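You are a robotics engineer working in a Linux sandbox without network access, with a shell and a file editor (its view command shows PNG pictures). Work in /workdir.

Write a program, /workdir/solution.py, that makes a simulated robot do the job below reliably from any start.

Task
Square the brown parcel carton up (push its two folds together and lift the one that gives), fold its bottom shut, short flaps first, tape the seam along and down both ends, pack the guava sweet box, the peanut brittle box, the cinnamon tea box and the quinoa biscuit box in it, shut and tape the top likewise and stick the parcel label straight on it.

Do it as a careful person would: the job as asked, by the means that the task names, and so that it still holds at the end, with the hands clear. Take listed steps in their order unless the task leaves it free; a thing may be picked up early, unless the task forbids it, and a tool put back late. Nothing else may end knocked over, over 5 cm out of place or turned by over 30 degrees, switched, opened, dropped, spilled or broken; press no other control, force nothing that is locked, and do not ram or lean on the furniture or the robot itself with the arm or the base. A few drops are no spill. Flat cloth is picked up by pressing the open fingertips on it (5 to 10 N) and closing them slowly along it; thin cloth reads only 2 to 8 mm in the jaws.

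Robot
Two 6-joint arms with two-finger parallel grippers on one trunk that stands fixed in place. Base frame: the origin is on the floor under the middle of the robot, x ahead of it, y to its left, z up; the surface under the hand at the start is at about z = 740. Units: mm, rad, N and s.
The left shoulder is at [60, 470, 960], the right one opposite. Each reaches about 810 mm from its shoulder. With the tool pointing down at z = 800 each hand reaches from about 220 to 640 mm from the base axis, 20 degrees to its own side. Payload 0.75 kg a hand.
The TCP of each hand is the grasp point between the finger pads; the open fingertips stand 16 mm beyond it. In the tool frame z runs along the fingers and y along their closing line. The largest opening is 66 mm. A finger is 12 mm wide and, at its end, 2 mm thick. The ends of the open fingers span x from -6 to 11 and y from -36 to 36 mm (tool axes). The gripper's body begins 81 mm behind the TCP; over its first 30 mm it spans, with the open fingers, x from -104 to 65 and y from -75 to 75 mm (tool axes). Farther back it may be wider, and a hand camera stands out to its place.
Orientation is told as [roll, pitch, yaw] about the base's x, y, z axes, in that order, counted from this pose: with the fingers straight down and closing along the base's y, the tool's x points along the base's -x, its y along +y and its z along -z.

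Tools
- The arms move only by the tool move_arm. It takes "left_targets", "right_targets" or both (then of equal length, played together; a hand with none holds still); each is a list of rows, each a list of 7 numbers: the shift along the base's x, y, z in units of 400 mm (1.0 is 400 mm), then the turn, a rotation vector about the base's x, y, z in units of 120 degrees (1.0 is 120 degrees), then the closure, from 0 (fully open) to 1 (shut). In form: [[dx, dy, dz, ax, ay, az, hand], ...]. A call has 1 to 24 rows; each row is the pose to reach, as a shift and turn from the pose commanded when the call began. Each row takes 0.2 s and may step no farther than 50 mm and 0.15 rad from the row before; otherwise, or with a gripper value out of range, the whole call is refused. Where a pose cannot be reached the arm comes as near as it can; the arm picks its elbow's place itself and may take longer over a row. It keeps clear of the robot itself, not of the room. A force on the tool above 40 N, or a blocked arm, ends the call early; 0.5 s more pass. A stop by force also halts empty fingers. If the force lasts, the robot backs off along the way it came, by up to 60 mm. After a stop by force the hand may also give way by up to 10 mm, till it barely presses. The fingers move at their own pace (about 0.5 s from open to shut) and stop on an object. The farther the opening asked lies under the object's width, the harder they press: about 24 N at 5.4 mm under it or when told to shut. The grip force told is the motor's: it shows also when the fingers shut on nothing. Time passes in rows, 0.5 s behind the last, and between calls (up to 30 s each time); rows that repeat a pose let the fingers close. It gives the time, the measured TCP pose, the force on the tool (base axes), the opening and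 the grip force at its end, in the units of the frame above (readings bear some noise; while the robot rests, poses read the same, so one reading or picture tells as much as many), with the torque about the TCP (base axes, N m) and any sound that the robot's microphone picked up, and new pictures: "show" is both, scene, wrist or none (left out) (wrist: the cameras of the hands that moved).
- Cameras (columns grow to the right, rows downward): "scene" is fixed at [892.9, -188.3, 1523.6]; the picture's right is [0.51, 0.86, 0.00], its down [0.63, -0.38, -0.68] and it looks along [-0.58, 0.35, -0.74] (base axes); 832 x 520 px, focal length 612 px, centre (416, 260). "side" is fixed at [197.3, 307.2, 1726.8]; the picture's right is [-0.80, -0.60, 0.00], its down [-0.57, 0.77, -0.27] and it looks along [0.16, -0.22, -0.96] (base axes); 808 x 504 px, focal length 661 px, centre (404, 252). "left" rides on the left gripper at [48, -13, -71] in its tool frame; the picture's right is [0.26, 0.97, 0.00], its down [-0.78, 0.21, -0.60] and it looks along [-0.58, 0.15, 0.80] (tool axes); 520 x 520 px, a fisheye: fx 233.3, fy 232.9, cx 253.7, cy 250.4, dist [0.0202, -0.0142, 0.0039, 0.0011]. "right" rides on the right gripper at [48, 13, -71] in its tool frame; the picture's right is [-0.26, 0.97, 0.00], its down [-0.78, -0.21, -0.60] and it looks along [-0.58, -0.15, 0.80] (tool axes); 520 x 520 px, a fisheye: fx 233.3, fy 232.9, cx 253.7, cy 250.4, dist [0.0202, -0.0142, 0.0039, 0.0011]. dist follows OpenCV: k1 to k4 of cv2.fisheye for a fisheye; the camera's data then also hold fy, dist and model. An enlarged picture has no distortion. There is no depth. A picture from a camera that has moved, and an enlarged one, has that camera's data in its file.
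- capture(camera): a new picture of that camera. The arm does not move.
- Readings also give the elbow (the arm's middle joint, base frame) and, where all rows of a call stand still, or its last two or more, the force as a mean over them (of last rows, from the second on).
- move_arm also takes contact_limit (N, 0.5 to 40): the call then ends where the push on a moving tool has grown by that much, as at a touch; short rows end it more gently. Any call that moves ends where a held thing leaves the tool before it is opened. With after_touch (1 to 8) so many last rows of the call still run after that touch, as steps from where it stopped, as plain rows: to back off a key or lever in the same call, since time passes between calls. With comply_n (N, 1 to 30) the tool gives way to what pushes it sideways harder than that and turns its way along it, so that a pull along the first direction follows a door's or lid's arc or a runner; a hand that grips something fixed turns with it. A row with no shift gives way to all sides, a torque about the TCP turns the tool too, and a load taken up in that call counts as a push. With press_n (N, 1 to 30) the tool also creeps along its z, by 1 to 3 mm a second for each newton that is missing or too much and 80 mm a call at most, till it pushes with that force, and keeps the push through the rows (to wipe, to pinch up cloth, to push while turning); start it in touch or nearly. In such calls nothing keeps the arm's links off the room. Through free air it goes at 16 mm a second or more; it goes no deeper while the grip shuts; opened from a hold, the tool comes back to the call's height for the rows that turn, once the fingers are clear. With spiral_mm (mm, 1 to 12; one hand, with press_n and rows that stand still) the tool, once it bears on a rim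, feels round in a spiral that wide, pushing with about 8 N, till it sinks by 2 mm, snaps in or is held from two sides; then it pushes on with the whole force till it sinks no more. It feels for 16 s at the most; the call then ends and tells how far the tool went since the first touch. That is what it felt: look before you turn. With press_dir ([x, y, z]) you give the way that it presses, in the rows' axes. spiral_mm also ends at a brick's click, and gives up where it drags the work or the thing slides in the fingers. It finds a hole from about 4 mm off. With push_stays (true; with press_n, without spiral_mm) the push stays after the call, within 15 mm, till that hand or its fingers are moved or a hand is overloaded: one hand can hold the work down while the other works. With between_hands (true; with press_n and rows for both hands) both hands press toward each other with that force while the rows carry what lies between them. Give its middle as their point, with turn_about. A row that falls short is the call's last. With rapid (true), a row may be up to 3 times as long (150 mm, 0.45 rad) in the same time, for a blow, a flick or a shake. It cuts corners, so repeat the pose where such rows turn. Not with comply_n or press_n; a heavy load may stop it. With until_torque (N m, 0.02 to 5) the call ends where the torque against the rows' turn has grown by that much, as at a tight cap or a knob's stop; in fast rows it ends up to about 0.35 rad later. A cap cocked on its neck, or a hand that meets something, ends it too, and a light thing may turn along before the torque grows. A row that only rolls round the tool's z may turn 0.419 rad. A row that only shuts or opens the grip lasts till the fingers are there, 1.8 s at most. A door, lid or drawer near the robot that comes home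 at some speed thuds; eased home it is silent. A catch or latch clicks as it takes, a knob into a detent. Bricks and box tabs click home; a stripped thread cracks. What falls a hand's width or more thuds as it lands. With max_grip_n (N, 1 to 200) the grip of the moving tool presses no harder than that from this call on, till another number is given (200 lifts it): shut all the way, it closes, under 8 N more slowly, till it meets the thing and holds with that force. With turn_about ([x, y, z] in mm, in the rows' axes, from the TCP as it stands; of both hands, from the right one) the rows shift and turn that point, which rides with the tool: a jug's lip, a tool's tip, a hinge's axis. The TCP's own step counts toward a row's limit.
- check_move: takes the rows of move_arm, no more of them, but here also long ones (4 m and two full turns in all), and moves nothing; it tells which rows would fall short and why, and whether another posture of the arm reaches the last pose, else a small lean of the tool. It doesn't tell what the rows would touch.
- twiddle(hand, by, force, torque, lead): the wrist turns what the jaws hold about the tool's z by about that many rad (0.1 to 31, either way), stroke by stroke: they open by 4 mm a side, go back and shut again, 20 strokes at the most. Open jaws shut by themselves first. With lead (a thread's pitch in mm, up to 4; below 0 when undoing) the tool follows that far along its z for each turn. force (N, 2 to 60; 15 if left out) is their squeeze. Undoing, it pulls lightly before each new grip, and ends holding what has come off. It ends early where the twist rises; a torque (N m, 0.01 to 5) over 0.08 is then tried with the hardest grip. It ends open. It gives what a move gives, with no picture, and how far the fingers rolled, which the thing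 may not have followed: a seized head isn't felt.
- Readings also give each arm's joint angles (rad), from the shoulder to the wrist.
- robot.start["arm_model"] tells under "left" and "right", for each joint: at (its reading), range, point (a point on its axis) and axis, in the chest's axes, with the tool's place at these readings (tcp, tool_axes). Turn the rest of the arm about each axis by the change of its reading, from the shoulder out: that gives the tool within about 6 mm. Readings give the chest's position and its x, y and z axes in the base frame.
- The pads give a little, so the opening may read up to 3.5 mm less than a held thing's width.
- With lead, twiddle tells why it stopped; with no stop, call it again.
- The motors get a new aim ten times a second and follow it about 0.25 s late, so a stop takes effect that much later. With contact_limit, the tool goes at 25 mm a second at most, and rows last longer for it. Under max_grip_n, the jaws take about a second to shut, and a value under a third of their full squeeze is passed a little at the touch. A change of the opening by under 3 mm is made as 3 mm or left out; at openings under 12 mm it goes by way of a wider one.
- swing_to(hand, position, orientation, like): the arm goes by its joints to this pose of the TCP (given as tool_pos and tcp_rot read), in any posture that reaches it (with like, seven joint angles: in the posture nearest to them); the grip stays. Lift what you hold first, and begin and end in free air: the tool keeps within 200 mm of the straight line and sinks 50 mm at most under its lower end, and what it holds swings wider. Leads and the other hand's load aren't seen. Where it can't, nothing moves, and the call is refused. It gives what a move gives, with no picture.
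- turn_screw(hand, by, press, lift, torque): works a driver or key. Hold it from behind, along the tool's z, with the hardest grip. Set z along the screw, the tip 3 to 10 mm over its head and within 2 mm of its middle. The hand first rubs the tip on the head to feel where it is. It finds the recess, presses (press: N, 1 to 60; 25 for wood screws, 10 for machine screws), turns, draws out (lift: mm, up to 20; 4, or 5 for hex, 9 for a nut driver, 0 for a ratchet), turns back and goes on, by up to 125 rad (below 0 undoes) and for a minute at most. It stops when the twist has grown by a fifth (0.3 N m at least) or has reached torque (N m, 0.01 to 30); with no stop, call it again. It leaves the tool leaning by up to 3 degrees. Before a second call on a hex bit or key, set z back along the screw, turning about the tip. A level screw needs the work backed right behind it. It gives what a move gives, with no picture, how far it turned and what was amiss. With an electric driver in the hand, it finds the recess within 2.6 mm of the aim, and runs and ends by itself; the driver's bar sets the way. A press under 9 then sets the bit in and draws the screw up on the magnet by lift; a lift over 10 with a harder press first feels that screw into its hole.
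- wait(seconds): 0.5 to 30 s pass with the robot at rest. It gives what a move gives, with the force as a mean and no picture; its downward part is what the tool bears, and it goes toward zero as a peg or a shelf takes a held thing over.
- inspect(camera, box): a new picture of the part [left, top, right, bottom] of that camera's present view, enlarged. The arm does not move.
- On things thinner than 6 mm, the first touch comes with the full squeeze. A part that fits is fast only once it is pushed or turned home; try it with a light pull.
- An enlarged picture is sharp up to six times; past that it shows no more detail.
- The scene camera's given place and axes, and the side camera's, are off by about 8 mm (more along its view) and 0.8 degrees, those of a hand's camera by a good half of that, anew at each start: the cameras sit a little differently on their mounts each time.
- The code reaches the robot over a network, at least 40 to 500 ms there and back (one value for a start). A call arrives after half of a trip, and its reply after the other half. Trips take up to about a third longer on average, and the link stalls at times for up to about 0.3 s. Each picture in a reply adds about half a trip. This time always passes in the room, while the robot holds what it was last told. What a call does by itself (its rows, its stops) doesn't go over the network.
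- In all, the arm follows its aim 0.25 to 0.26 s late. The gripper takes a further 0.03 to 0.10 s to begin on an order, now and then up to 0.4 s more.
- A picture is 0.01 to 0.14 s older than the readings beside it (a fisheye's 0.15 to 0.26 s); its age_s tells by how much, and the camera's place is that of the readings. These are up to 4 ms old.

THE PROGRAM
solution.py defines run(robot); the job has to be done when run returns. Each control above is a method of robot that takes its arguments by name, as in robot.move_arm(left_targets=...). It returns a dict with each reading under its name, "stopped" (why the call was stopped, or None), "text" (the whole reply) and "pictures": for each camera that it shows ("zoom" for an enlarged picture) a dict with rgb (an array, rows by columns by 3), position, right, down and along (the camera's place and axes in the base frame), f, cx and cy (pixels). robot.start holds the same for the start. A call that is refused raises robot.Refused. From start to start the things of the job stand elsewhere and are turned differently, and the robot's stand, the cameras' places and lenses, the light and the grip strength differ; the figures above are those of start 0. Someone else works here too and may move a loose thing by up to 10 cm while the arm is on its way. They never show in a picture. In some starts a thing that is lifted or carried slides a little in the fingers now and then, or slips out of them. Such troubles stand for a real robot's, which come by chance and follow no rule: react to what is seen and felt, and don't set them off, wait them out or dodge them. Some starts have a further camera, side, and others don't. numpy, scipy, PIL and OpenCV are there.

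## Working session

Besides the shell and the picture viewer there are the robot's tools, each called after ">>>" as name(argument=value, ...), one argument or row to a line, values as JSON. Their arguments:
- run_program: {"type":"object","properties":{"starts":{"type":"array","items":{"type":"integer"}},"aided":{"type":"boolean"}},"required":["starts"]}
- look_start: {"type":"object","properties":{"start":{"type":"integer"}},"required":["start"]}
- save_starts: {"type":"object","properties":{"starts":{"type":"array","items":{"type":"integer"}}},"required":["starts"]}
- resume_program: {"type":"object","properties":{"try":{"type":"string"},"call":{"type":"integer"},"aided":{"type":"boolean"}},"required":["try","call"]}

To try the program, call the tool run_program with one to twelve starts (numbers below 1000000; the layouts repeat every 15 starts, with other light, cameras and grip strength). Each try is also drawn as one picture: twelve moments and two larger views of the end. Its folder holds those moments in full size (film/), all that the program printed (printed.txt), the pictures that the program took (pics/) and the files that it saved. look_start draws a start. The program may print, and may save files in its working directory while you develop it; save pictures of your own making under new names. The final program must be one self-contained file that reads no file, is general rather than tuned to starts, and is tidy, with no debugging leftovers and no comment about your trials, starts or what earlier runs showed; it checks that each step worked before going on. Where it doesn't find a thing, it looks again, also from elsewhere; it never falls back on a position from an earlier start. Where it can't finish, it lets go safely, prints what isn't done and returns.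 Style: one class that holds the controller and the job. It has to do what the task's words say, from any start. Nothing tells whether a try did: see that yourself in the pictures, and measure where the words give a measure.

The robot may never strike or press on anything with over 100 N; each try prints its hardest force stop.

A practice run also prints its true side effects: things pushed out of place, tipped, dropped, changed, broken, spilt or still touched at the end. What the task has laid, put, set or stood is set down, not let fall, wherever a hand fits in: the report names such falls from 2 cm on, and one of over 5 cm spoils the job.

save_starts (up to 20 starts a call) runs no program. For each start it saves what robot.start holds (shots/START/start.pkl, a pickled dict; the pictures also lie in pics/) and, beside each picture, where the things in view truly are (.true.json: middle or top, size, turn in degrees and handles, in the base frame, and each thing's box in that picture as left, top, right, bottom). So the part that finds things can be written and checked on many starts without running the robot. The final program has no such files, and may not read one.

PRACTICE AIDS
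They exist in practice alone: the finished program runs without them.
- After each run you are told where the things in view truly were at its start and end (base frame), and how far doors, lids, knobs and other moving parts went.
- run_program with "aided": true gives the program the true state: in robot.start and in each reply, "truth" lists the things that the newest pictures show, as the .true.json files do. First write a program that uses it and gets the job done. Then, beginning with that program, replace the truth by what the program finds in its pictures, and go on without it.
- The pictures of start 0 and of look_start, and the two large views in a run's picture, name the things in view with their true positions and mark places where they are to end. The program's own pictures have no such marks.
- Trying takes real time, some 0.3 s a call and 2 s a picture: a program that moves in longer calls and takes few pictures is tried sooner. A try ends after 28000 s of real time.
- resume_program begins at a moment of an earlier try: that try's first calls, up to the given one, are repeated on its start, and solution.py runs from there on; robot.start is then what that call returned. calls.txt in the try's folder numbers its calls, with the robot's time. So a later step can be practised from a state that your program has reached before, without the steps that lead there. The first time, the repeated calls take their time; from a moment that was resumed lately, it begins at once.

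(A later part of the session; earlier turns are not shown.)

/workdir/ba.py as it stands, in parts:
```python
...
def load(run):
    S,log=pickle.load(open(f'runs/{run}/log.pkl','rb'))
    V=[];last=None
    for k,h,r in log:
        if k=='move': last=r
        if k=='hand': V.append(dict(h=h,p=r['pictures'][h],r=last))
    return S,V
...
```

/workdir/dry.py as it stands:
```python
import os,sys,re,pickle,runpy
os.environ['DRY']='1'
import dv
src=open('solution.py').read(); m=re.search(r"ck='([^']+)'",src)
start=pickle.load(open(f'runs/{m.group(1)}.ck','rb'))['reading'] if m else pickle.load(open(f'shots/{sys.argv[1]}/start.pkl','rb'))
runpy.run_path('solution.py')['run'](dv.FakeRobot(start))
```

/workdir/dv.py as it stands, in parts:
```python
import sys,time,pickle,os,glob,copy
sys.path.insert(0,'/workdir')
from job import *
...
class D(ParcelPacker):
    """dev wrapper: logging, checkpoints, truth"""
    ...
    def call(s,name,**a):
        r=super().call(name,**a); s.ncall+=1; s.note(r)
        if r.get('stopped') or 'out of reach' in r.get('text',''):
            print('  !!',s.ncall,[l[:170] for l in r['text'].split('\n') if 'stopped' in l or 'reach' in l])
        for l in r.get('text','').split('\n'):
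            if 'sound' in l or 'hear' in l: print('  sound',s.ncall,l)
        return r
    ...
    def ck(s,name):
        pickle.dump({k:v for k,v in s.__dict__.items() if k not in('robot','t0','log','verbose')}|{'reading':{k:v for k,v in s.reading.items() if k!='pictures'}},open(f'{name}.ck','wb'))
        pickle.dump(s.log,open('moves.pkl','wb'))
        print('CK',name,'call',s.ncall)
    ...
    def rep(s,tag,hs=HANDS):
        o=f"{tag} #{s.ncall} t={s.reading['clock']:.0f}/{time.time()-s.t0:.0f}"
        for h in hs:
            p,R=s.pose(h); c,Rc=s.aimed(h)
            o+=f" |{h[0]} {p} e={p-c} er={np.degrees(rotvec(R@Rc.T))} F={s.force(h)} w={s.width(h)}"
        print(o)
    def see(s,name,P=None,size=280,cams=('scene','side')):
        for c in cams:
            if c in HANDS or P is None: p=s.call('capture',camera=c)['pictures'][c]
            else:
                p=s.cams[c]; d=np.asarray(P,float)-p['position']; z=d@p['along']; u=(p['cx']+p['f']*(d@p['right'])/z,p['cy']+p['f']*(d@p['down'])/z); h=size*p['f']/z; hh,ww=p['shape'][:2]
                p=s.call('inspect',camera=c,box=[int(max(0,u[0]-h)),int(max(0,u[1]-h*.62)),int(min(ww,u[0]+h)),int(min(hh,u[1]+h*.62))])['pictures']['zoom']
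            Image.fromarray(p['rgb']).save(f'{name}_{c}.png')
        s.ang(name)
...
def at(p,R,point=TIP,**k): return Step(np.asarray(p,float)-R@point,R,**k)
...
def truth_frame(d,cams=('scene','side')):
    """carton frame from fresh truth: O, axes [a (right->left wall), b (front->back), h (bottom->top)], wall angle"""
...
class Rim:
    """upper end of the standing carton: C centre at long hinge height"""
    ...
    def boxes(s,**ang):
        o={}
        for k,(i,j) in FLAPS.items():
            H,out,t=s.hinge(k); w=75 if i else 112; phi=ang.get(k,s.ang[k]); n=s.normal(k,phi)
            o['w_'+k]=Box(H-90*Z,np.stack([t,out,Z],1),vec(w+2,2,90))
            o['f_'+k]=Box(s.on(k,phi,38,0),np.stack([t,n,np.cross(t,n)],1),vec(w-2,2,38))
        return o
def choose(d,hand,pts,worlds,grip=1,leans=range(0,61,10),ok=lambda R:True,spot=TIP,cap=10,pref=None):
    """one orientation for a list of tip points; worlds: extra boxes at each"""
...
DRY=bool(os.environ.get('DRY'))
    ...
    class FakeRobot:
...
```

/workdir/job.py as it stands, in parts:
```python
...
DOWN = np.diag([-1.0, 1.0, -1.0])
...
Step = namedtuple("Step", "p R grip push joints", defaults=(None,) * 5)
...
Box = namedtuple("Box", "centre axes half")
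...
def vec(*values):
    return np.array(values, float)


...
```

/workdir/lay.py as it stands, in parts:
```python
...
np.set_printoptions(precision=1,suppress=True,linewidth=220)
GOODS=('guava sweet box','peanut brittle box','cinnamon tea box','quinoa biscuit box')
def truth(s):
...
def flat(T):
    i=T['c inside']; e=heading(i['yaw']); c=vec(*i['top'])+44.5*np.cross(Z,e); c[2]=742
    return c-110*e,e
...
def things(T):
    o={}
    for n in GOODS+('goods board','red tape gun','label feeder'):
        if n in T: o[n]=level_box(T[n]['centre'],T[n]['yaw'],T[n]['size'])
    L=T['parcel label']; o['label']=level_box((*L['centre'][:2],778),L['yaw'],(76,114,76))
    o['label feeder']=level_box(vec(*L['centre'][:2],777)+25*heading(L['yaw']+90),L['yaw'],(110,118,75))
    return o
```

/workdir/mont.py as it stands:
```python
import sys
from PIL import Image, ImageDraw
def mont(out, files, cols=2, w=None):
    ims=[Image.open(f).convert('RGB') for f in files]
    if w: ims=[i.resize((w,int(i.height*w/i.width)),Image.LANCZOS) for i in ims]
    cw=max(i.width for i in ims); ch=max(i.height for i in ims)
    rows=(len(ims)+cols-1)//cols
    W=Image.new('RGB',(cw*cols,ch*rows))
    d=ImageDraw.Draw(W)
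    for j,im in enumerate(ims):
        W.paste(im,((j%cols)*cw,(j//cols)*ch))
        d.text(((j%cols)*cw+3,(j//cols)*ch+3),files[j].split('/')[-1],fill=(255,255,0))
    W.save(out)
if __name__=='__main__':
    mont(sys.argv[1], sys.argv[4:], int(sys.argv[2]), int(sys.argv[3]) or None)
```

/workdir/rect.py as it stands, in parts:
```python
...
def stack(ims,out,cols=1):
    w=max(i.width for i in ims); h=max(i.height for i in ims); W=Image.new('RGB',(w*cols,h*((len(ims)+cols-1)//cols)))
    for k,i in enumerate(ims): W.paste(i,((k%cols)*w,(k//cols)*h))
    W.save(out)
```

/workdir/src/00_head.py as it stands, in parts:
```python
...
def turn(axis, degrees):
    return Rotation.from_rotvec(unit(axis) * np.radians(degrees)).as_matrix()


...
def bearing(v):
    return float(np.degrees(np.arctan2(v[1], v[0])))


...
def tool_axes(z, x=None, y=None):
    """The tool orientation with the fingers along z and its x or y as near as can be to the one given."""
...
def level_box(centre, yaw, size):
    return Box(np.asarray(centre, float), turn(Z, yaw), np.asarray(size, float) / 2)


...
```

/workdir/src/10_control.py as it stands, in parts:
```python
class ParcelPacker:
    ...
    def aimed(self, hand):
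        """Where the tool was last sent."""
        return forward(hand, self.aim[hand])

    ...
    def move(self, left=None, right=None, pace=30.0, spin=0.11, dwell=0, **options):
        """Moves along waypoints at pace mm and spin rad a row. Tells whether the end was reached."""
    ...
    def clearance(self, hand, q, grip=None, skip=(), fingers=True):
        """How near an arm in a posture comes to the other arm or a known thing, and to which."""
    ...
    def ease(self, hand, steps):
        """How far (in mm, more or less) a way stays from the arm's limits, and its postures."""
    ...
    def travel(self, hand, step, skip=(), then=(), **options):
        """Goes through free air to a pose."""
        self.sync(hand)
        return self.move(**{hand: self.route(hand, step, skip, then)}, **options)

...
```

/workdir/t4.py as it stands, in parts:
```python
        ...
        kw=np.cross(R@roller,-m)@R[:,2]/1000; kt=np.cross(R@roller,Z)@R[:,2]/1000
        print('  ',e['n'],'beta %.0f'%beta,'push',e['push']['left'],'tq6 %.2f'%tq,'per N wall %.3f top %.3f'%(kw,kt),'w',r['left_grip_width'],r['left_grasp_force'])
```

```bash
cd /workdir
cat > solution.py <<'EOF'
import sys; sys.path.insert(0,'/workdir')
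from dv import *
GOODS=('guava sweet box','cinnamon tea box','peanut brittle box','quinoa biscuit box')
def run(robot):
    d=D(robot,ck='049_start11/stand'); O,F,th=truth_frame(d); r=Rim(O,F)
    def box(n):
        if not DRY: d.call('capture',camera='scene')
        t=d.T[n]; d.things[n]=level_box(t['centre'],t['yaw'],t['size']); return d.things[n]
    for n in GOODS+('goods board',): t=d.T[n]; d.things[n]=level_box(t['centre'],t['yaw'],t['size'])
    d.things['feeder']=level_box((545,-36,778),-110,(110,135,78)); d.things.pop('carton',0); d.things.update(r.boxes())
    def hold(B,form,up=0,**k):
        lean,flip,shift=form; u,v,w=B.axes.T
        R=tool_axes(u*np.sin(np.radians(lean))-w*np.cos(np.radians(lean)),y=flip*v)
        return at(B.centre+shift*u+(B.half[2]-20)*w+up*Z,R,vec(0,0,16),**k)
    def carry(h,n,goals,up):
        B=d.things[n]; wid=2*B.half[1]; paths=[]; info=[]
        for lean in (0,10,-10,20,-20,30,-30,40,-40):
            for flip in (1,-1):
                for shift in (0,12,-12):
                    form=(lean,flip,shift)
                    try: d.choose(h,[[hold(B,form,60),hold(B,form)]],skip=(n,),grip=0,enough=0)
                    except Trouble: continue
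                    if d.ease(h,[hold(B,form,60),hold(B,form)])[0]<10: continue
                    for G in goals: paths.append([hold(G,form,up),hold(G,form,up/2),hold(G,form)]); info.append((form,G))
        if not paths: return False
        p=d.choose(h,paths,skip=(n,),grip=1-wid/66,enough=5); form,G=info[[x is p for x in paths].index(True)]
        way=d.ease(h,p)[1]; print(h,n,form,'gap',min(d.clearance(h,q,1-wid/66,(n,),False) for q in way))
        d.travel(h,hold(B,form,60,grip=0),then=[hold(B,form)]); d.things.pop(n)
        d.move(**{h:hold(B,form)},pace=12,dwell=2); d.move(**{h:Step(grip=1)},dwell=6,max_grip_n=8); d.rep('grasp',[h]); print('  grip',d.reading[h+'_grasp_force'])
        d.move(**{h:hold(B,form,60)},pace=15); d.grip[h]=1
        s=hold(B,form); c=[s.R.T@(B.centre+i*(B.half[0]-20)*B.axes[:,0]-s.p) for i in(1,-1)]; d.load[h]=np.c_[c,[32,32]]
        d.travel(h,p[0],then=p[1:]); d.load[h]=np.zeros((0,4))
        d.move(**{h:[hold(G,form,12)]},pace=15,dwell=1); d.rep('above',[h])
        d.move(**{h:hold(G,form,-1)},pace=4,dwell=2); d.rep('down',[h])
        if up>100: d.see(n[:3]+'_down',r.C,150,['side',h])
        g=1-(wid+8)/66; d.move(**{h:Step(grip=g)},dwell=3); d.move(**{h:[hold(G,form,30),hold(G,form,up)]},pace=15)
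        if DRY: d.T[n]=dict(d.T[n],centre=G.centre,yaw=bearing(G.axes[:,0]))
        B=box(n); print('   at',(B.centre-O)@np.stack([r.a,r.b,Z],1),bearing(B.axes[:,0])-bearing(r.a),d.T[n]['tilt']); return True
    for n,(i,j) in zip(GOODS,((1,1),(-1,1),(1,-1),(-1,-1))):
        half=d.things[n].half; M=turn(r.a,17*j); goals=[]
        for s in (1,-1):
            ax=M@np.stack([s*r.a,s*np.cross(Z,r.a),Z],1); foot=O*vec(1,1,0)+748*Z+46*i*r.a+14*j*r.b
            goals.append(Box(foot+half[1]*j*(M@r.b)+half[2]*(M@Z),ax,half))
        if not carry('left',n,goals,205):
            d.travel('left',Step(vec(300,400,1100),DOWN))
            carry('right',n,[level_box((370,90,740+half[2]),y,2*half) for y in(70,250)],60)
            d.travel('right',Step(vec(300,-250,1000),DOWN))
            carry('left',n,goals,205)
        d.see(n[:3],r.C,150,['side']); O,F,th=truth_frame(d); r=Rim(O,F); d.things.update(r.boxes()); d.ck(n[:3])
EOF
time python3 dry.py | grep -v '^above\|^down\|^grasp\|grip'
```

```text
Traceback (most recent call last):
  File "/workdir/dry.py", line 6, in <module>
    runpy.run_path('solution.py')['run'](dv.FakeRobot(start))
    ~~~~~~~~~~~~~~~~~~~~~~~~~~~~~~~~~~~~^^^^^^^^^^^^^^^^^^^^^
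  File "solution.py", line 44, in run
    if not carry('left',n,goals,205):
           ~~~~~^^^^^^^^^^^^^^^^^^^^
  File "solution.py", line 26, in carry
    p=d.choose(h,paths,skip=(n,),grip=1-wid/66,enough=5); form,G=info[[x is p for x in paths].index(True)]
  File "/workdir/job.py", line 414, in choose
    raise Trouble(f"the {hand} hand has no room for its next move")
job.Trouble: the left hand has no room for its next move

real	0m1.577s
user	0m1.154s
sys	0m0.206s
```

```bash
cd /workdir; python3 - <<'EOF'
s=open('solution.py').read()
s=s.replace("""        p=d.choose(h,paths,skip=(n,),grip=1-wid/66,enough=5); form""","""        try: p=d.choose(h,paths,skip=(n,),grip=1-wid/66,enough=5)
        except Trouble: return False
        form""")
open('solution.py','w').write(s)
EOF
time python3 dry.py | grep -v '^above\|^down\|^grasp\|grip'
```

```text
right guava sweet box (10, 1, -12) gap (np.float64(50.08193171993139), 'table')
   at [-243.5  -23.9  -33.4] -16.087227639186395 0
right cinnamon tea box (10, 1, -12) gap (np.float64(17.18015394784365), 'guava sweet box')
   near 429 -2 feeder right
   at [-243.5  -23.9  -32.4] -16.087227639186395 0
right peanut brittle box (10, 1, -12) gap (np.float64(9.788089730019703), 'cinnamon tea box')
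   near 445 6 cinnamon tea box right
   near 447 6 cinnamon tea box right
   at [-243.5  -23.9  -34.9] -16.087227639186395 0
right quinoa biscuit box (10, 1, -12) gap (np.float64(10.686877587373004), 'cinnamon tea box')
   near 457 6 cinnamon tea box right
   near 459 7 cinnamon tea box right
   at [-243.5  -23.9  -34.4] -16.087227639186395 0
real	0m4.862s
user	0m4.873s
sys	0m0.085s
```

```bash
cd /workdir; cat > t5.py <<'EOF'
import os,pickle
os.environ['DRY']='1'
from dv import *
import dv
start=pickle.load(open('runs/049_start11/stand.ck','rb'))['reading']
d=D(dv.FakeRobot(start),ck='049_start11/stand'); O,F,th=truth_frame(d); r=Rim(O,F)
d.things.pop('carton',0); d.things.update(r.boxes()); print(list(d.things))
def hold(B,form,up=0,**k):
    lean,flip,shift=form; u,v,w=B.axes.T
    R=tool_axes(u*np.sin(np.radians(lean))-w*np.cos(np.radians(lean)),y=flip*v)
    return at(B.centre+shift*u+(B.half[2]-20)*w+up*Z,R,vec(0,0,16),**k)
half=vec(40,25,19)
for i,j in((1,1),(-1,1),(1,-1),(-1,-1)):
    M=turn(r.a,17*j)
    ax=M@np.stack([r.a,np.cross(Z,r.a),Z],1); foot=O*vec(1,1,0)+748*Z+46*i*r.a+14*j*r.b
    G=Box(foot+half[1]*j*(M@r.b)+half[2]*(M@Z),ax,half); o=[]
    for lean in (0,10,-10,20,-20,30,-30):
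        for flip in (1,-1):
            for shift in (0,12,-12):
                f=(lean,flip,shift); e,way=d.ease('left',[hold(G,f,205),hold(G,f,100),hold(G,f)])
                if way is None: continue
                c=min(d.clearance('left',q,.24,(),False) for q in way); o.append((round(c[0]),c[1],round(e),f))
    print(i,j,sorted(o)[::-1][:6])
EOF
python3 t5.py
```

```text
['table', 'stand', 'background', 'guava sweet box', 'peanut brittle box', 'cinnamon tea box', 'quinoa biscuit box', 'label feeder', 'gun', 'w_left', 'f_left', 'w_right', 'f_right', 'w_far', 'f_far', 'w_near', 'f_near']
1 1 [(-28, 'f_left', 39, (-30, 1, 12)), (-28, 'f_left', 39, (-30, -1, 12)), (-36, 'f_far', 40, (10, 1, 12)), (-36, 'f_far', 40, (10, 1, 0)), (-36, 'f_far', 40, (10, 1, -12)), (-36, 'f_far', 40, (10, -1, 12))]
-1 1 [(-28, 'f_right', 24, (30, 1, -12)), (-28, 'f_right', 24, (30, -1, -12)), (-36, 'f_far', 40, (10, 1, 12)), (-36, 'f_far', 40, (10, 1, 0)), (-36, 'f_far', 40, (10, 1, -12)), (-36, 'f_far', 40, (10, -1, 12))]
1 -1 [(-28, 'f_left', 39, (-30, 1, 12)), (-28, 'f_left', 38, (-30, -1, 12)), (-36, 'f_near', 39, (10, 1, 0)), (-36, 'f_near', 39, (10, -1, 0)), (-36, 'f_near', 39, (10, -1, -12)), (-36, 'f_near', 39, (-30, 1, 0))]
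-1 -1 [(-28, 'f_right', 39, (30, -1, -12)), (-28, 'f_right', 37, (30, 1, -12)), (-36, 'f_near', 39, (30, -1, 0)), (-36, 'f_near', 39, (10, -1, 12)), (-36, 'f_near', 39, (10, -1, 0)), (-36, 'f_near', 39, (10, -1, -12))]
```

```bash
cd /workdir; sed -i 's/M=turn(r.a,17\*j)/M=turn(r.a,-17*j)/' t5.py solution.py; python3 t5.py; time python3 dry.py | grep -v '^above\|^down\|^grasp\|grip'
```

```text
['table', 'stand', 'background', 'guava sweet box', 'peanut brittle box', 'cinnamon tea box', 'quinoa biscuit box', 'label feeder', 'gun', 'w_left', 'f_left', 'w_right', 'f_right', 'w_far', 'f_far', 'w_near', 'f_near']
1 1 [(0, 'f_far', 39, (10, -1, 12)), (0, 'f_far', 39, (10, -1, 0)), (0, 'f_far', 39, (10, -1, -12)), (0, 'f_far', 38, (0, -1, -12)), (-1, 'f_right', 39, (20, -1, 0)), (-1, 'f_far', 39, (20, 1, 0))]
-1 1 [(0, 'f_far', 40, (0, 1, 12)), (0, 'f_far', 34, (-10, 1, -12)), (0, 'f_far', 33, (-10, 1, 0)), (0, 'f_far', 32, (-10, 1, 12)), (-1, 'f_left', 37, (-20, 1, 0)), (-1, 'f_far', 39, (-20, -1, 12))]
1 -1 [(0, 'f_near', 40, (10, -1, 12)), (0, 'f_near', 40, (10, -1, 0)), (0, 'f_near', 40, (10, -1, -12)), (0, 'f_near', 40, (0, -1, -12)), (-1, 'f_right', 40, (20, -1, 0)), (-1, 'f_near', 40, (20, 1, 0))]
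-1 -1 [(0, 'f_near', 40, (0, 1, 12)), (0, 'f_near', 40, (-10, 1, 12)), (0, 'f_near', 40, (-10, 1, 0)), (0, 'f_near', 40, (-10, 1, -12)), (-1, 'f_near', 40, (-20, -1, 12)), (-1, 'f_near', 40, (-20, -1, 0))]
left guava sweet box (0, -1, -12) gap (np.float64(0.28473001955976684), 'f_far')
   near 422 3 f_far left
   near 423 3 f_far left
   near 424 -4 f_far left
   near 425 -4 f_far left
   at [ 46.   32.4 -18.9] 0.0 0
left cinnamon tea box (10, -1, -12) gap (np.float64(0.5496650421772564), 'f_far')
   near 428 -3 feeder left
   near 432 3 f_far left
   near 433 3 f_far left
   near 434 -3 f_far left
   near 435 -3 f_far left
   at [-46.   32.1 -17.9] -180.0 0
right peanut brittle box (10, 1, -12) gap (np.float64(47.08193171993082), 'table')
   at [-243.5  -23.9  -34.9] -16.087227639186395 0
right quinoa biscuit box (10, 1, -12) gap (np.float64(16.27628777543577), 'peanut brittle box')
   at [-243.5  -23.9  -34.4] -16.087227639186395 0
real	0m3.355s
user	0m3.462s
sys	0m0.062s
```

```bash
cd /workdir; cat > solution.py <<'EOF'
import sys; sys.path.insert(0,'/workdir')
from dv import *
GOODS=('guava sweet box','cinnamon tea box','peanut brittle box','quinoa biscuit box')
def run(robot):
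    d=D(robot,ck='049_start11/stand'); O,F,th=truth_frame(d); r=Rim(O,F)
    def box(n):
        if not DRY: d.call('capture',camera='scene'); d.call('capture',camera='side')
        t=d.T[n]; d.things[n]=level_box(t['centre'],t['yaw'],t['size']); return d.things[n]
    for n in GOODS+('goods board',): t=d.T[n]; d.things[n]=level_box(t['centre'],t['yaw'],t['size'])
    d.things['feeder']=level_box((545,-36,778),-110,(110,135,78)); d.things.pop('carton',0); d.things.update(r.boxes())
    def hold(B,form,up=0,db=0*Z,**k):
        lean,flip,shift=form; u,v,w=B.axes.T; u=u*flip
        R=tool_axes(u*np.sin(np.radians(lean))-w*np.cos(np.radians(lean)),x=u)
        return at(B.centre-shift*u+(B.half[2]-20)*w+up*Z+db,R,vec(0,0,16),**k)
    def carry(h,n,forms,goals,way):
        B=d.things[n]; wid=2*B.half[1]; form=None
        paths=[[hold(B,f,60),hold(B,f)] for f in forms]
        try: p=d.choose(h,paths,skip=(n,),grip=0,enough=12)
        except Trouble: return False
        if d.ease(h,p)[0]<8: return False
        form=forms[[x is p for x in paths].index(True)]; f2=(form[0],1,form[2])
        paths=[[hold(G,f2,*w) for w in way] for G in goals]; p2=max(paths,key=lambda p:d.ease(h,p)[0]); G=goals[[x is p2 for x in paths].index(True)]
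        print(h,n,form,[round(d.clearance(h,q,1-wid/66,(n,),False)[0]) for q in d.ease(h,p2)[1][::3]])
        d.travel(h,hold(B,form,60,grip=0),then=p[1:]); d.things.pop(n)
        d.move(**{h:hold(B,form)},pace=12,dwell=2); d.move(**{h:Step(grip=1)},dwell=6,max_grip_n=8); d.rep('grasp',[h]); print('  grip',d.reading[h+'_grasp_force'])
        d.move(**{h:hold(B,form,60)},pace=15); d.grip[h]=1
        s=hold(B,form); c=[s.R.T@(B.centre+i*(B.half[0]-20)*B.axes[:,0]-s.p) for i in(1,-1)]; d.load[h]=np.c_[c,[32,32]]
        d.travel(h,p2[0],then=p2[1:]); d.load[h]=np.zeros((0,4))
        d.move(**{h:p2[1:-1]},pace=12,dwell=1); d.rep('above',[h])
        d.move(**{h:p2[-1]},pace=4,dwell=2); d.rep('down',[h])
        if h=='left': d.see(n[:3]+'_down',r.C,150,['side',h])
        g=1-(wid+7)/66; d.move(**{h:Step(grip=g)},dwell=3); d.move(**{h:[hold(G,f2,30),hold(G,f2,way[0][0])]},pace=15)
        if DRY: d.T[n]=dict(d.T[n],centre=G.centre,yaw=bearing(G.axes[:,0]))
        if h=='left': d.move(Step(d.aimed(h)[0]+vec(-60,130,30)))
        B=box(n); print('   at',(B.centre-O)@np.stack([r.a,r.b,Z],1),bearing(B.axes[:,0])-bearing(r.a),d.T[n]['tilt']); return True
    for n,(i,j) in zip(GOODS,((1,1),(-1,1),(1,-1),(-1,-1))):
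        half=d.things[n].half; M=turn(r.a,-21*j)
        ax=M@np.stack([i*r.a,i*np.cross(Z,r.a),Z],1); foot=O*vec(1,1,0)+748*Z+48*i*r.a+19*j*r.b
        G=Box(foot+half[1]*j*(M@r.b)+half[2]*(M@Z),ax,half)
        way=[(u,db*j*r.b) for u,db in((205,-10),(140,-10),(105,5),(85,5),(55,-4),(35,-4),(12,0),(-1,0))]
        forms=[(10,1,12),(10,-1,12)]
        if not carry('left',n,forms,[G],way):
            d.travel('left',Step(vec(300,400,1100),DOWN))
            carry('right',n,[(l,f,0) for l in(0,-15,15,-30,30) for f in(1,-1)],[level_box((370,80,740+half[2]),y,2*half) for y in(100,280)],[(60,),(12,),(-1,)])
            d.travel('right',Step(vec(300,-250,1000),DOWN))
            print(carry('left',n,forms,[G],way))
        d.see(n[:3],r.C,150,['side']); O,F,th=truth_frame(d); r=Rim(O,F); d.things.update(r.boxes()); d.ck(n[:3])
EOF
time python3 dry.py | grep -v '^above\|^down\|^grasp\|grip'
```

```text
left guava sweet box (10, 1, 12) [87, 36, 8, -1, 2, 2, 2, 2]
   near 422 2 f_near left
   near 423 6 f_near left
   near 424 -1 f_far left
   near 425 -1 f_far left
   at [ 48.   35.5 -17.7] 0.0 0
left cinnamon tea box (10, 1, 12) [88, 37, 10, 0, 2, 2, 3, 3]
   near 429 -3 feeder left
   near 433 2 f_near left
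   near 434 6 f_near left
   near 435 -0 f_far left
   near 436 -0 f_far left
   at [-48.   35.2 -16.7] -180.0 0Traceback (most recent call last):
  File "/workdir/dry.py", line 6, in <module>
    runpy.run_path('solution.py')['run'](dv.FakeRobot(start))
    ~~~~~~~~~~~~~~~~~~~~~~~~~~~~~~~~~~~~^^^^^^^^^^^^^^^^^^^^^
  File "solution.py", line 44, in run
    carry('right',n,[(l,f,0) for l in(0,-15,15,-30,30) for f in(1,-1)],[level_box((370,80,740+half[2]),y,2*half) for y in(100,280)],[(60,),(12,),(-1,)])
    ~~~~~^^^^^^^^^^^^^^^^^^^^^^^^^^^^^^^^^^^^^^^^^^^^^^^^^^^^^^^^^^^^^^^^^^^^^^^^^^^^^^^^^^^^^^^^^^^^^^^^^^^^^^^^^^^^^^^^^^^^^^^^^^^^^^^^^^^^^^^^^^^^^^^
  File "solution.py", line 23, in carry
    print(h,n,form,[round(d.clearance(h,q,1-wid/66,(n,),False)[0]) for q in d.ease(h,p2)[1][::3]])
                                                                            ~~~~~~~~~~~~~~~^^^^^
TypeError: 'NoneType' object is not subscriptable

real	0m1.188s
user	0m1.314s
sys	0m0.056s
```

```bash
cd /workdir; python3 - <<'EOF'
s=open('solution.py').read()
s=s.replace("""        paths=[[hold(B,f,60),hold(B,f)] for f in forms]
""","""        forms=[f for f in forms if max(d.ease(h,[hold(G,(f[0],1,f[2]),*w) for w in way])[0] for G in goals)>10]
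        paths=[[hold(B,f,60),hold(B,f)] for f in forms]
""")
open('solution.py','w').write(s)
EOF
time python3 dry.py | grep -v '^above\|^down\|^grasp\|grip'
```

```text
left guava sweet box (10, 1, 12) [87, 36, 8, -1, 2, 2, 2, 2]
   near 422 2 f_near left
   near 423 6 f_near left
   near 424 -1 f_far left
   near 425 -1 f_far left
   at [ 48.   35.5 -17.7] 0.0 0
left cinnamon tea box (10, 1, 12) [88, 37, 10, 0, 2, 2, 3, 3]
   near 429 -3 feeder left
   near 433 2 f_near left
   near 434 6 f_near left
   near 435 -0 f_far left
   near 436 -0 f_far left
   at [-48.   35.2 -16.7] -180.0 0
right peanut brittle box (-15, 1, 0) [81, 58, 45]
   at [-253.4  -23.2  -34.9] -166.08722763918644 0
left peanut brittle box (10, -1, 12) [85, 34, 8, 3, 1, 1, 5, -8]
   near 454 1 f_far left
   near 455 5 f_far left
   near 456 -10 guava sweet box left
   near 457 1 guava sweet box left
   at [ 48.  -33.7 -20. ] 0.0 0
True
right quinoa biscuit box (-15, 1, 0) [82, 59, 46]
   at [-253.4  -23.2  -34.4] -166.08722763918644 0
left quinoa biscuit box (10, -1, 12) [85, 35, 8, 3, 1, 1, 4, -9]
   near 476 1 f_far left
   near 477 4 cinnamon tea box left
   near 478 -11 cinnamon tea box left
   near 479 -0 cinnamon tea box left
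   at [-48.  -33.6 -19.5] -180.0 0
True
real	0m2.234s
user	0m2.376s
sys	0m0.051s
```

>>> resume_program(
  try="049_start11",
  call=414,
  aided=true,
)

```text
start 11: the program ran to its end; ended at 982 s after 100 calls; force stops 0; side effects: none; picture: runs/053_start11/film.png
truly, at the start (base frame, mm): brown parcel carton middle [372.0, 294.0, 742.0], turned -88.0 degrees; guava sweet box middle [328.0, -54.0, 768.0], turned -89.0 degrees; brown parcel carton inside top [328.0, 292.0, 818.0], turned -88.0 degrees; peanut brittle box middle [331.0, -166.0, 766.0], turned -89.0 degrees; cinnamon tea box middle [414.0, -52.0, 769.0], turned -89.0 degrees; quinoa biscuit box middle [417.0, -164.0, 767.0], turned -89.0 degrees; parcel label middle [533.0, -31.0, 815.0], turned -110.0 degrees; brown parcel carton left top flap middle [456.0, 332.0, 748.0], turned to 0.0 degrees (shut 90.0, open 0.0); brown parcel carton left wall middle [371.0, 329.0, 748.0], turned to 2.0 degrees (shut 90.0, open 0.0); brown parcel carton front top flap middle [461.0, 297.0, 742.0], turned to 0.0 degrees (shut 90.0, open 0.0); goods board middle [373.0, -109.0, 744.0], turned -89.0 degrees; brown parcel carton left bottom flap middle [286.0, 326.0, 748.0], turned to 0.0 degrees (shut 90.0, open 0.0); brown parcel carton back bottom flap middle [289.0, 141.0, 751.0], turned to 0.0 degrees (shut 90.0, open 0.0); brown parcel carton front bottom flap middle [283.0, 291.0, 742.0], turned to 0.0 degrees (shut 90.0, open 0.0); brown parcel carton back wall middle [378.0, 144.0, 751.0], turned to 178.0 degrees (shut 90.0, open 0.0); brown parcel carton back top flap middle [466.0, 147.0, 751.0], turned to 0.0 degrees (shut 90.0, open 0.0)
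truly, at the end (base frame, mm): brown parcel carton middle [494.0, 328.0, 792.0], turned -91.0 degrees; guava sweet box middle [454.0, 380.0, 766.0], turned 89.0 degrees; brown parcel carton inside top [417.0, 330.0, 748.0], turned -91.0 degrees; peanut brittle box middle [379.0, 373.0, 765.0], turned -91.0 degrees; cinnamon tea box middle [459.0, 271.0, 767.0], turned -96.0 degrees; quinoa biscuit box middle [378.0, 290.0, 765.0], turned 85.0 degrees; parcel label middle [533.0, -31.0, 815.0], turned -110.0 degrees; brown parcel carton back top flap middle [340.0, 332.0, 881.0], turned to -1.5 degrees (shut 90.0, open 0.0); brown parcel carton left top flap middle [420.0, 441.0, 877.0], turned to 1.4 degrees (shut 90.0, open 0.0); brown parcel carton front top flap middle [495.0, 328.0, 881.0], turned to -1.5 degrees (shut 90.0, open 0.0); brown parcel carton left wall middle [420.0, 442.0, 792.0], turned to 89.7 degrees (shut 90.0, open 0.0); brown parcel carton back wall middle [341.0, 332.0, 792.0], turned to 90.3 degrees (shut 90.0, open 0.0); brown parcel carton right top flap middle [415.0, 219.0, 877.0], turned to 1.4 degrees (shut 90.0, open 0.0); brown parcel carton left bottom flap middle [419.0, 404.0, 745.0], turned to 89.7 degrees (shut 90.0, open 0.0); brown parcel carton back bottom flap middle [379.0, 331.0, 742.0], turned to 90.0 degrees (shut 90.0, open 0.0); goods board middle [373.0, -109.0, 744.0], turned -89.0 degrees
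truly, parts that move: brown parcel carton left top flap turns from 90 (shut) to 0 (open) degrees: 0 at the start, 0 to 1.4 on the way, 1.4 at the end; brown parcel carton left wall turns from 90 (shut) to 0 (open) degrees: 2 at the start, 2 to 89.7 on the way, 89.7 at the end; brown parcel carton front top flap turns from 90 (shut) to 0 (open) degrees: 0 at the start, -1.7 to 2.6 on the way, -1.5 at the end; brown parcel carton left bottom flap turns from 90 (shut) to 0 (open) degrees: 0 at the start, 0 to 90 on the way, 89.7 at the end; brown parcel carton back bottom flap turns from 90 (shut) to 0 (open) degrees: 0 at the start, 0 to 90 on the way, 90 at the end; brown parcel carton front bottom flap turns from 90 (shut) to 0 (open) degrees: 0 at the start, 0 to 90.3 on the way, 90 at the end; brown parcel carton back wall turns from 90 (shut) to 0 (open) degrees: 178 at the start, 90.3 to 178 on the way, 90.3 at the end; brown parcel carton back top flap turns from 90 (shut) to 0 (open) degrees: 0 at the start, -3.9 to 1.2 on the way, -1.5 at the end
.7 n 9 res 1.6
CK cin call 453
right peanut brittle box (-15, 1, 0) [82, 58, 45]
grasp #457 t=863/100 |r [ 330.7 -171.9  776.4] e=[-0.3 -1.7 -2.5] er=[-0.4  0.   0.1] F=[-0.8 -0.8  2.8] w=44.5
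  grip 6.0
above #460 t=870/108 |r [369.   73.1 774.1] e=[-1.7 -2.9 -8.3] er=[-0.8  0.4  0.1] F=[-2.2 -4.9  0.3] w=44.5
down #461 t=872/110 |r [369.1  73.4 766.5] e=[-1.6 -2.5 -2.9] er=[-0.5  0.5  0.2] F=[-5.4 -8.3  5.8] w=44.5
   at [-255.1  -25.9  -35.4] -166.6922456687216 0
left peanut brittle box (10, -1, 12) [85, 34, 8, 3, 1, 1, 5, 0]
grasp #469 t=891/126 |l [371.9  65.4 763.6] e=[-1.7  0.9 -6.6] er=[ 0.5  0.1 -0.3] F=[ 3.2 -4.8  2.4] w=44.5
  grip 6.6
above #472 t=901/140 |l [385.1 365.5 794.8] e=[ 0.5 -1.5 -2. ] er=[-0.2 -0.1 -0.1] F=[ 0.8 -1.4  1.2] w=44.5
down #473 t=903/142 |l [384.4 362.1 785.6] e=[-0.1 -4.9  1.8] er=[-0.3 -0.5 -0.3] F=[-1.7 -2.6 11.3] w=44.2
pea_down: wall 90/90 bottom L90,R90,F90,B90 top L1,R1,F-1,B-1 c [489.0, 328.0, 792.0] -93.0 90 in [413.0, 332.0, 748.0] -93.0
   at [ 41.8 -37.  -27.4] -178.6922456687216 0
True
pea: wall 90/90 bottom L90,R90,F90,B90 top L1,R1,F-1,B-2 c [491.0, 328.0, 792.0] -93.0 90 in [414.0, 332.0, 748.0] -93.0
   frame [414.  332.1 792.2] a 86.9 h [  0.   -0.1 100. ] wall 89.7 n 8 res 1.1
CK pea call 483
right quinoa biscuit box (-15, 1, 0) [82, 59, 46]
grasp #487 t=927/170 |r [ 416.  -169.   777.9] e=[-1.1 -0.9 -2.6] er=[0.  0.  0.1] F=[-1.7 -0.4  5.7] w=44.0
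  grip 6.3
above #490 t=934/178 |r [370.6  74.5 778.2] e=[-0.1 -1.4 -5.3] er=[-0.4  0.1  0. ] F=[0.8 0.3 1.2] w=44.0
down #491 t=936/180 |r [370.6  74.8 767.4] e=[-0.1 -1.1 -3. ] er=[-0.2  0.  -0. ] F=[ 0.7 -0.3  7.3] w=44.0
   at [-254.9  -27.   -34.2] -166.85722660234865 0
left quinoa biscuit box (10, -1, 12) [85, 35, 9, 3, 1, 1, 5, -1]
grasp #499 t=954/196 |l [374.9  64.8 767.9] e=[-0.7  0.4 -3.8] er=[ 0.4  0.1 -0.2] F=[ 1.  -0.9  4.9] w=44.0
  grip 7.1
above #503 t=969/214 |l [384.8 300.  795.7] e=[ 1.3 -0.5 -2. ] er=[ 0.1  0.1 -0.2] F=[ 1.3 -0.8  1.9] w=43.7
down #504 t=971/217 |l [384.9 300.6 784.3] e=[ 1.3  0.1 -0.4] er=[-0.2  0.1 -0.3] F=[-0.4  0.8  5.1] w=43.7
qui_down: wall 90/90 bottom L90,R90,F90,B90 top L1,R1,F-2,B-1 c [494.0, 328.0, 792.0] -91.0 90 in [418.0, 330.0, 748.0] -91.0
   at [-44.  -33.6 -27.2] -1.8572266023486605 0
True
qui: wall 90/90 bottom L90,R90,F90,B90 top L1,R1,F-2,B-2 c [494.0, 328.0, 792.0] -91.0 90 in [417.0, 330.0, 748.0] -91.0
   frame [417.5 330.1 792.2] a 88.5 h [  0.   -0.1 100. ] wall 89.7 n 9 res 1.9
CK qui call 514
```

```bash
cd /workdir/runs/053_start11; head -24 printed.txt | cut -c1-200; python3 ../../mont.py ../../v/m.png 4 400 gua_down_side.png cin_down_side.png pea_down_side.png qui_side.png gua_down_left.png cin_down_left.png pea_down_left.png qui_down_left.png
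```

```text
   frame [410.5 331.3 792.4] a 86.1 h [  0.2   0.1 100. ] wall 89.7 n 10 res 1.8
left guava sweet box (10, 1, 12) [87, 36, 8, -1, 2, 2, 2, 2]
grasp #420 t=786/12 |l [326.3 -36.5 775.6] e=[-1.4  2.8 -7.2] er=[0.4 0.3 0.1] F=[ 0.4 -1.   2.7] w=49.6
  grip 6.7
above #424 t=802/30 |l [441.4 361.7 797.4] e=[-1.5 -0.6 -3. ] er=[ 0.2  0.1 -0.3] F=[-3.4  2.1  1.1] w=49.6
down #425 t=803/33 |l [442.8 361.5 785.9] e=[-0.1 -0.8 -1.6] er=[ 0.  -0.  -0.1] F=[-0.1  0.4  0.4] w=49.6
gua_down: wall 90/90 bottom L90,R90,F90,B90 top L1,R1,F-0,B-1 c [488.0, 328.0, 792.0] -94.0 90 in [411.0, 333.0, 748.0] -94.0
   at [ 52.3  35.1 -26.4] -1.0872276391863949 0
gua: wall 90/90 bottom L90,R90,F90,B90 top L1,R1,F-1,B-1 c [488.0, 328.0, 792.0] -93.0 90 in [412.0, 333.0, 748.0] -93.0
   frame [411.4 332.4 792.4] a 86.5 h [  0.3  -0.  100. ] wall 89.7 n 8 res 1.6
CK gua call 435
left cinnamon tea box (10, 1, 12) [88, 37, 10, 0, 2, 2, 3, 3]
grasp #439 t=827/59 |l [410.2 -35.3 774.5] e=[ -3.6   2.  -10.3] er=[ 0.5  0.6 -0.4] F=[-1.1  1.9  0.8] w=49.0
  grip 6.4
above #442 t=837/71 |l [438.1 296.8 800.1] e=[-0.8 -0.7 -2.2] er=[ 0.1  0.2 -0.2] F=[-4.   0.5  1.5] w=49.0
down #443 t=839/74 |l [440.  295.9 789.1] e=[ 1.2 -1.6 -0.2] er=[-0.1 -0.3 -0.1] F=[-0.2  0.4  2.4] w=49.0
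cin_down: wall 90/90 bottom L90,R90,F90,B90 top L1,R1,F-1,B-1 c [488.0, 328.0, 792.0] -93.0 90 in [412.0, 332.0, 748.0] -93.0
   at [-53.3  35.9 -25.4] -175.5229699080677 0
cin: wall 90/90 bottom L90,R90,F90,B90 top L1,R1,F-1,B-1 c [488.0, 328.0, 792.0] -93.0 90 in [412.0, 332.0, 748.0] -93.0
   frame [411.5 332.1 792.4] a 86.7 h [  0.1  -0.  100. ] wall 89.7 n 9 res 1.6
CK cin call 453
right peanut brittle box (-15, 1, 0) [82, 58, 45]
grasp #457 t=863/100 |r [ 330.7 -171.9  776.4] e=[-0.3 -1.7 -2.5] er=[-0.4  0.   0.1] F=[-0.8 -0.8  2.8] w=44.5
  grip 6.0
```

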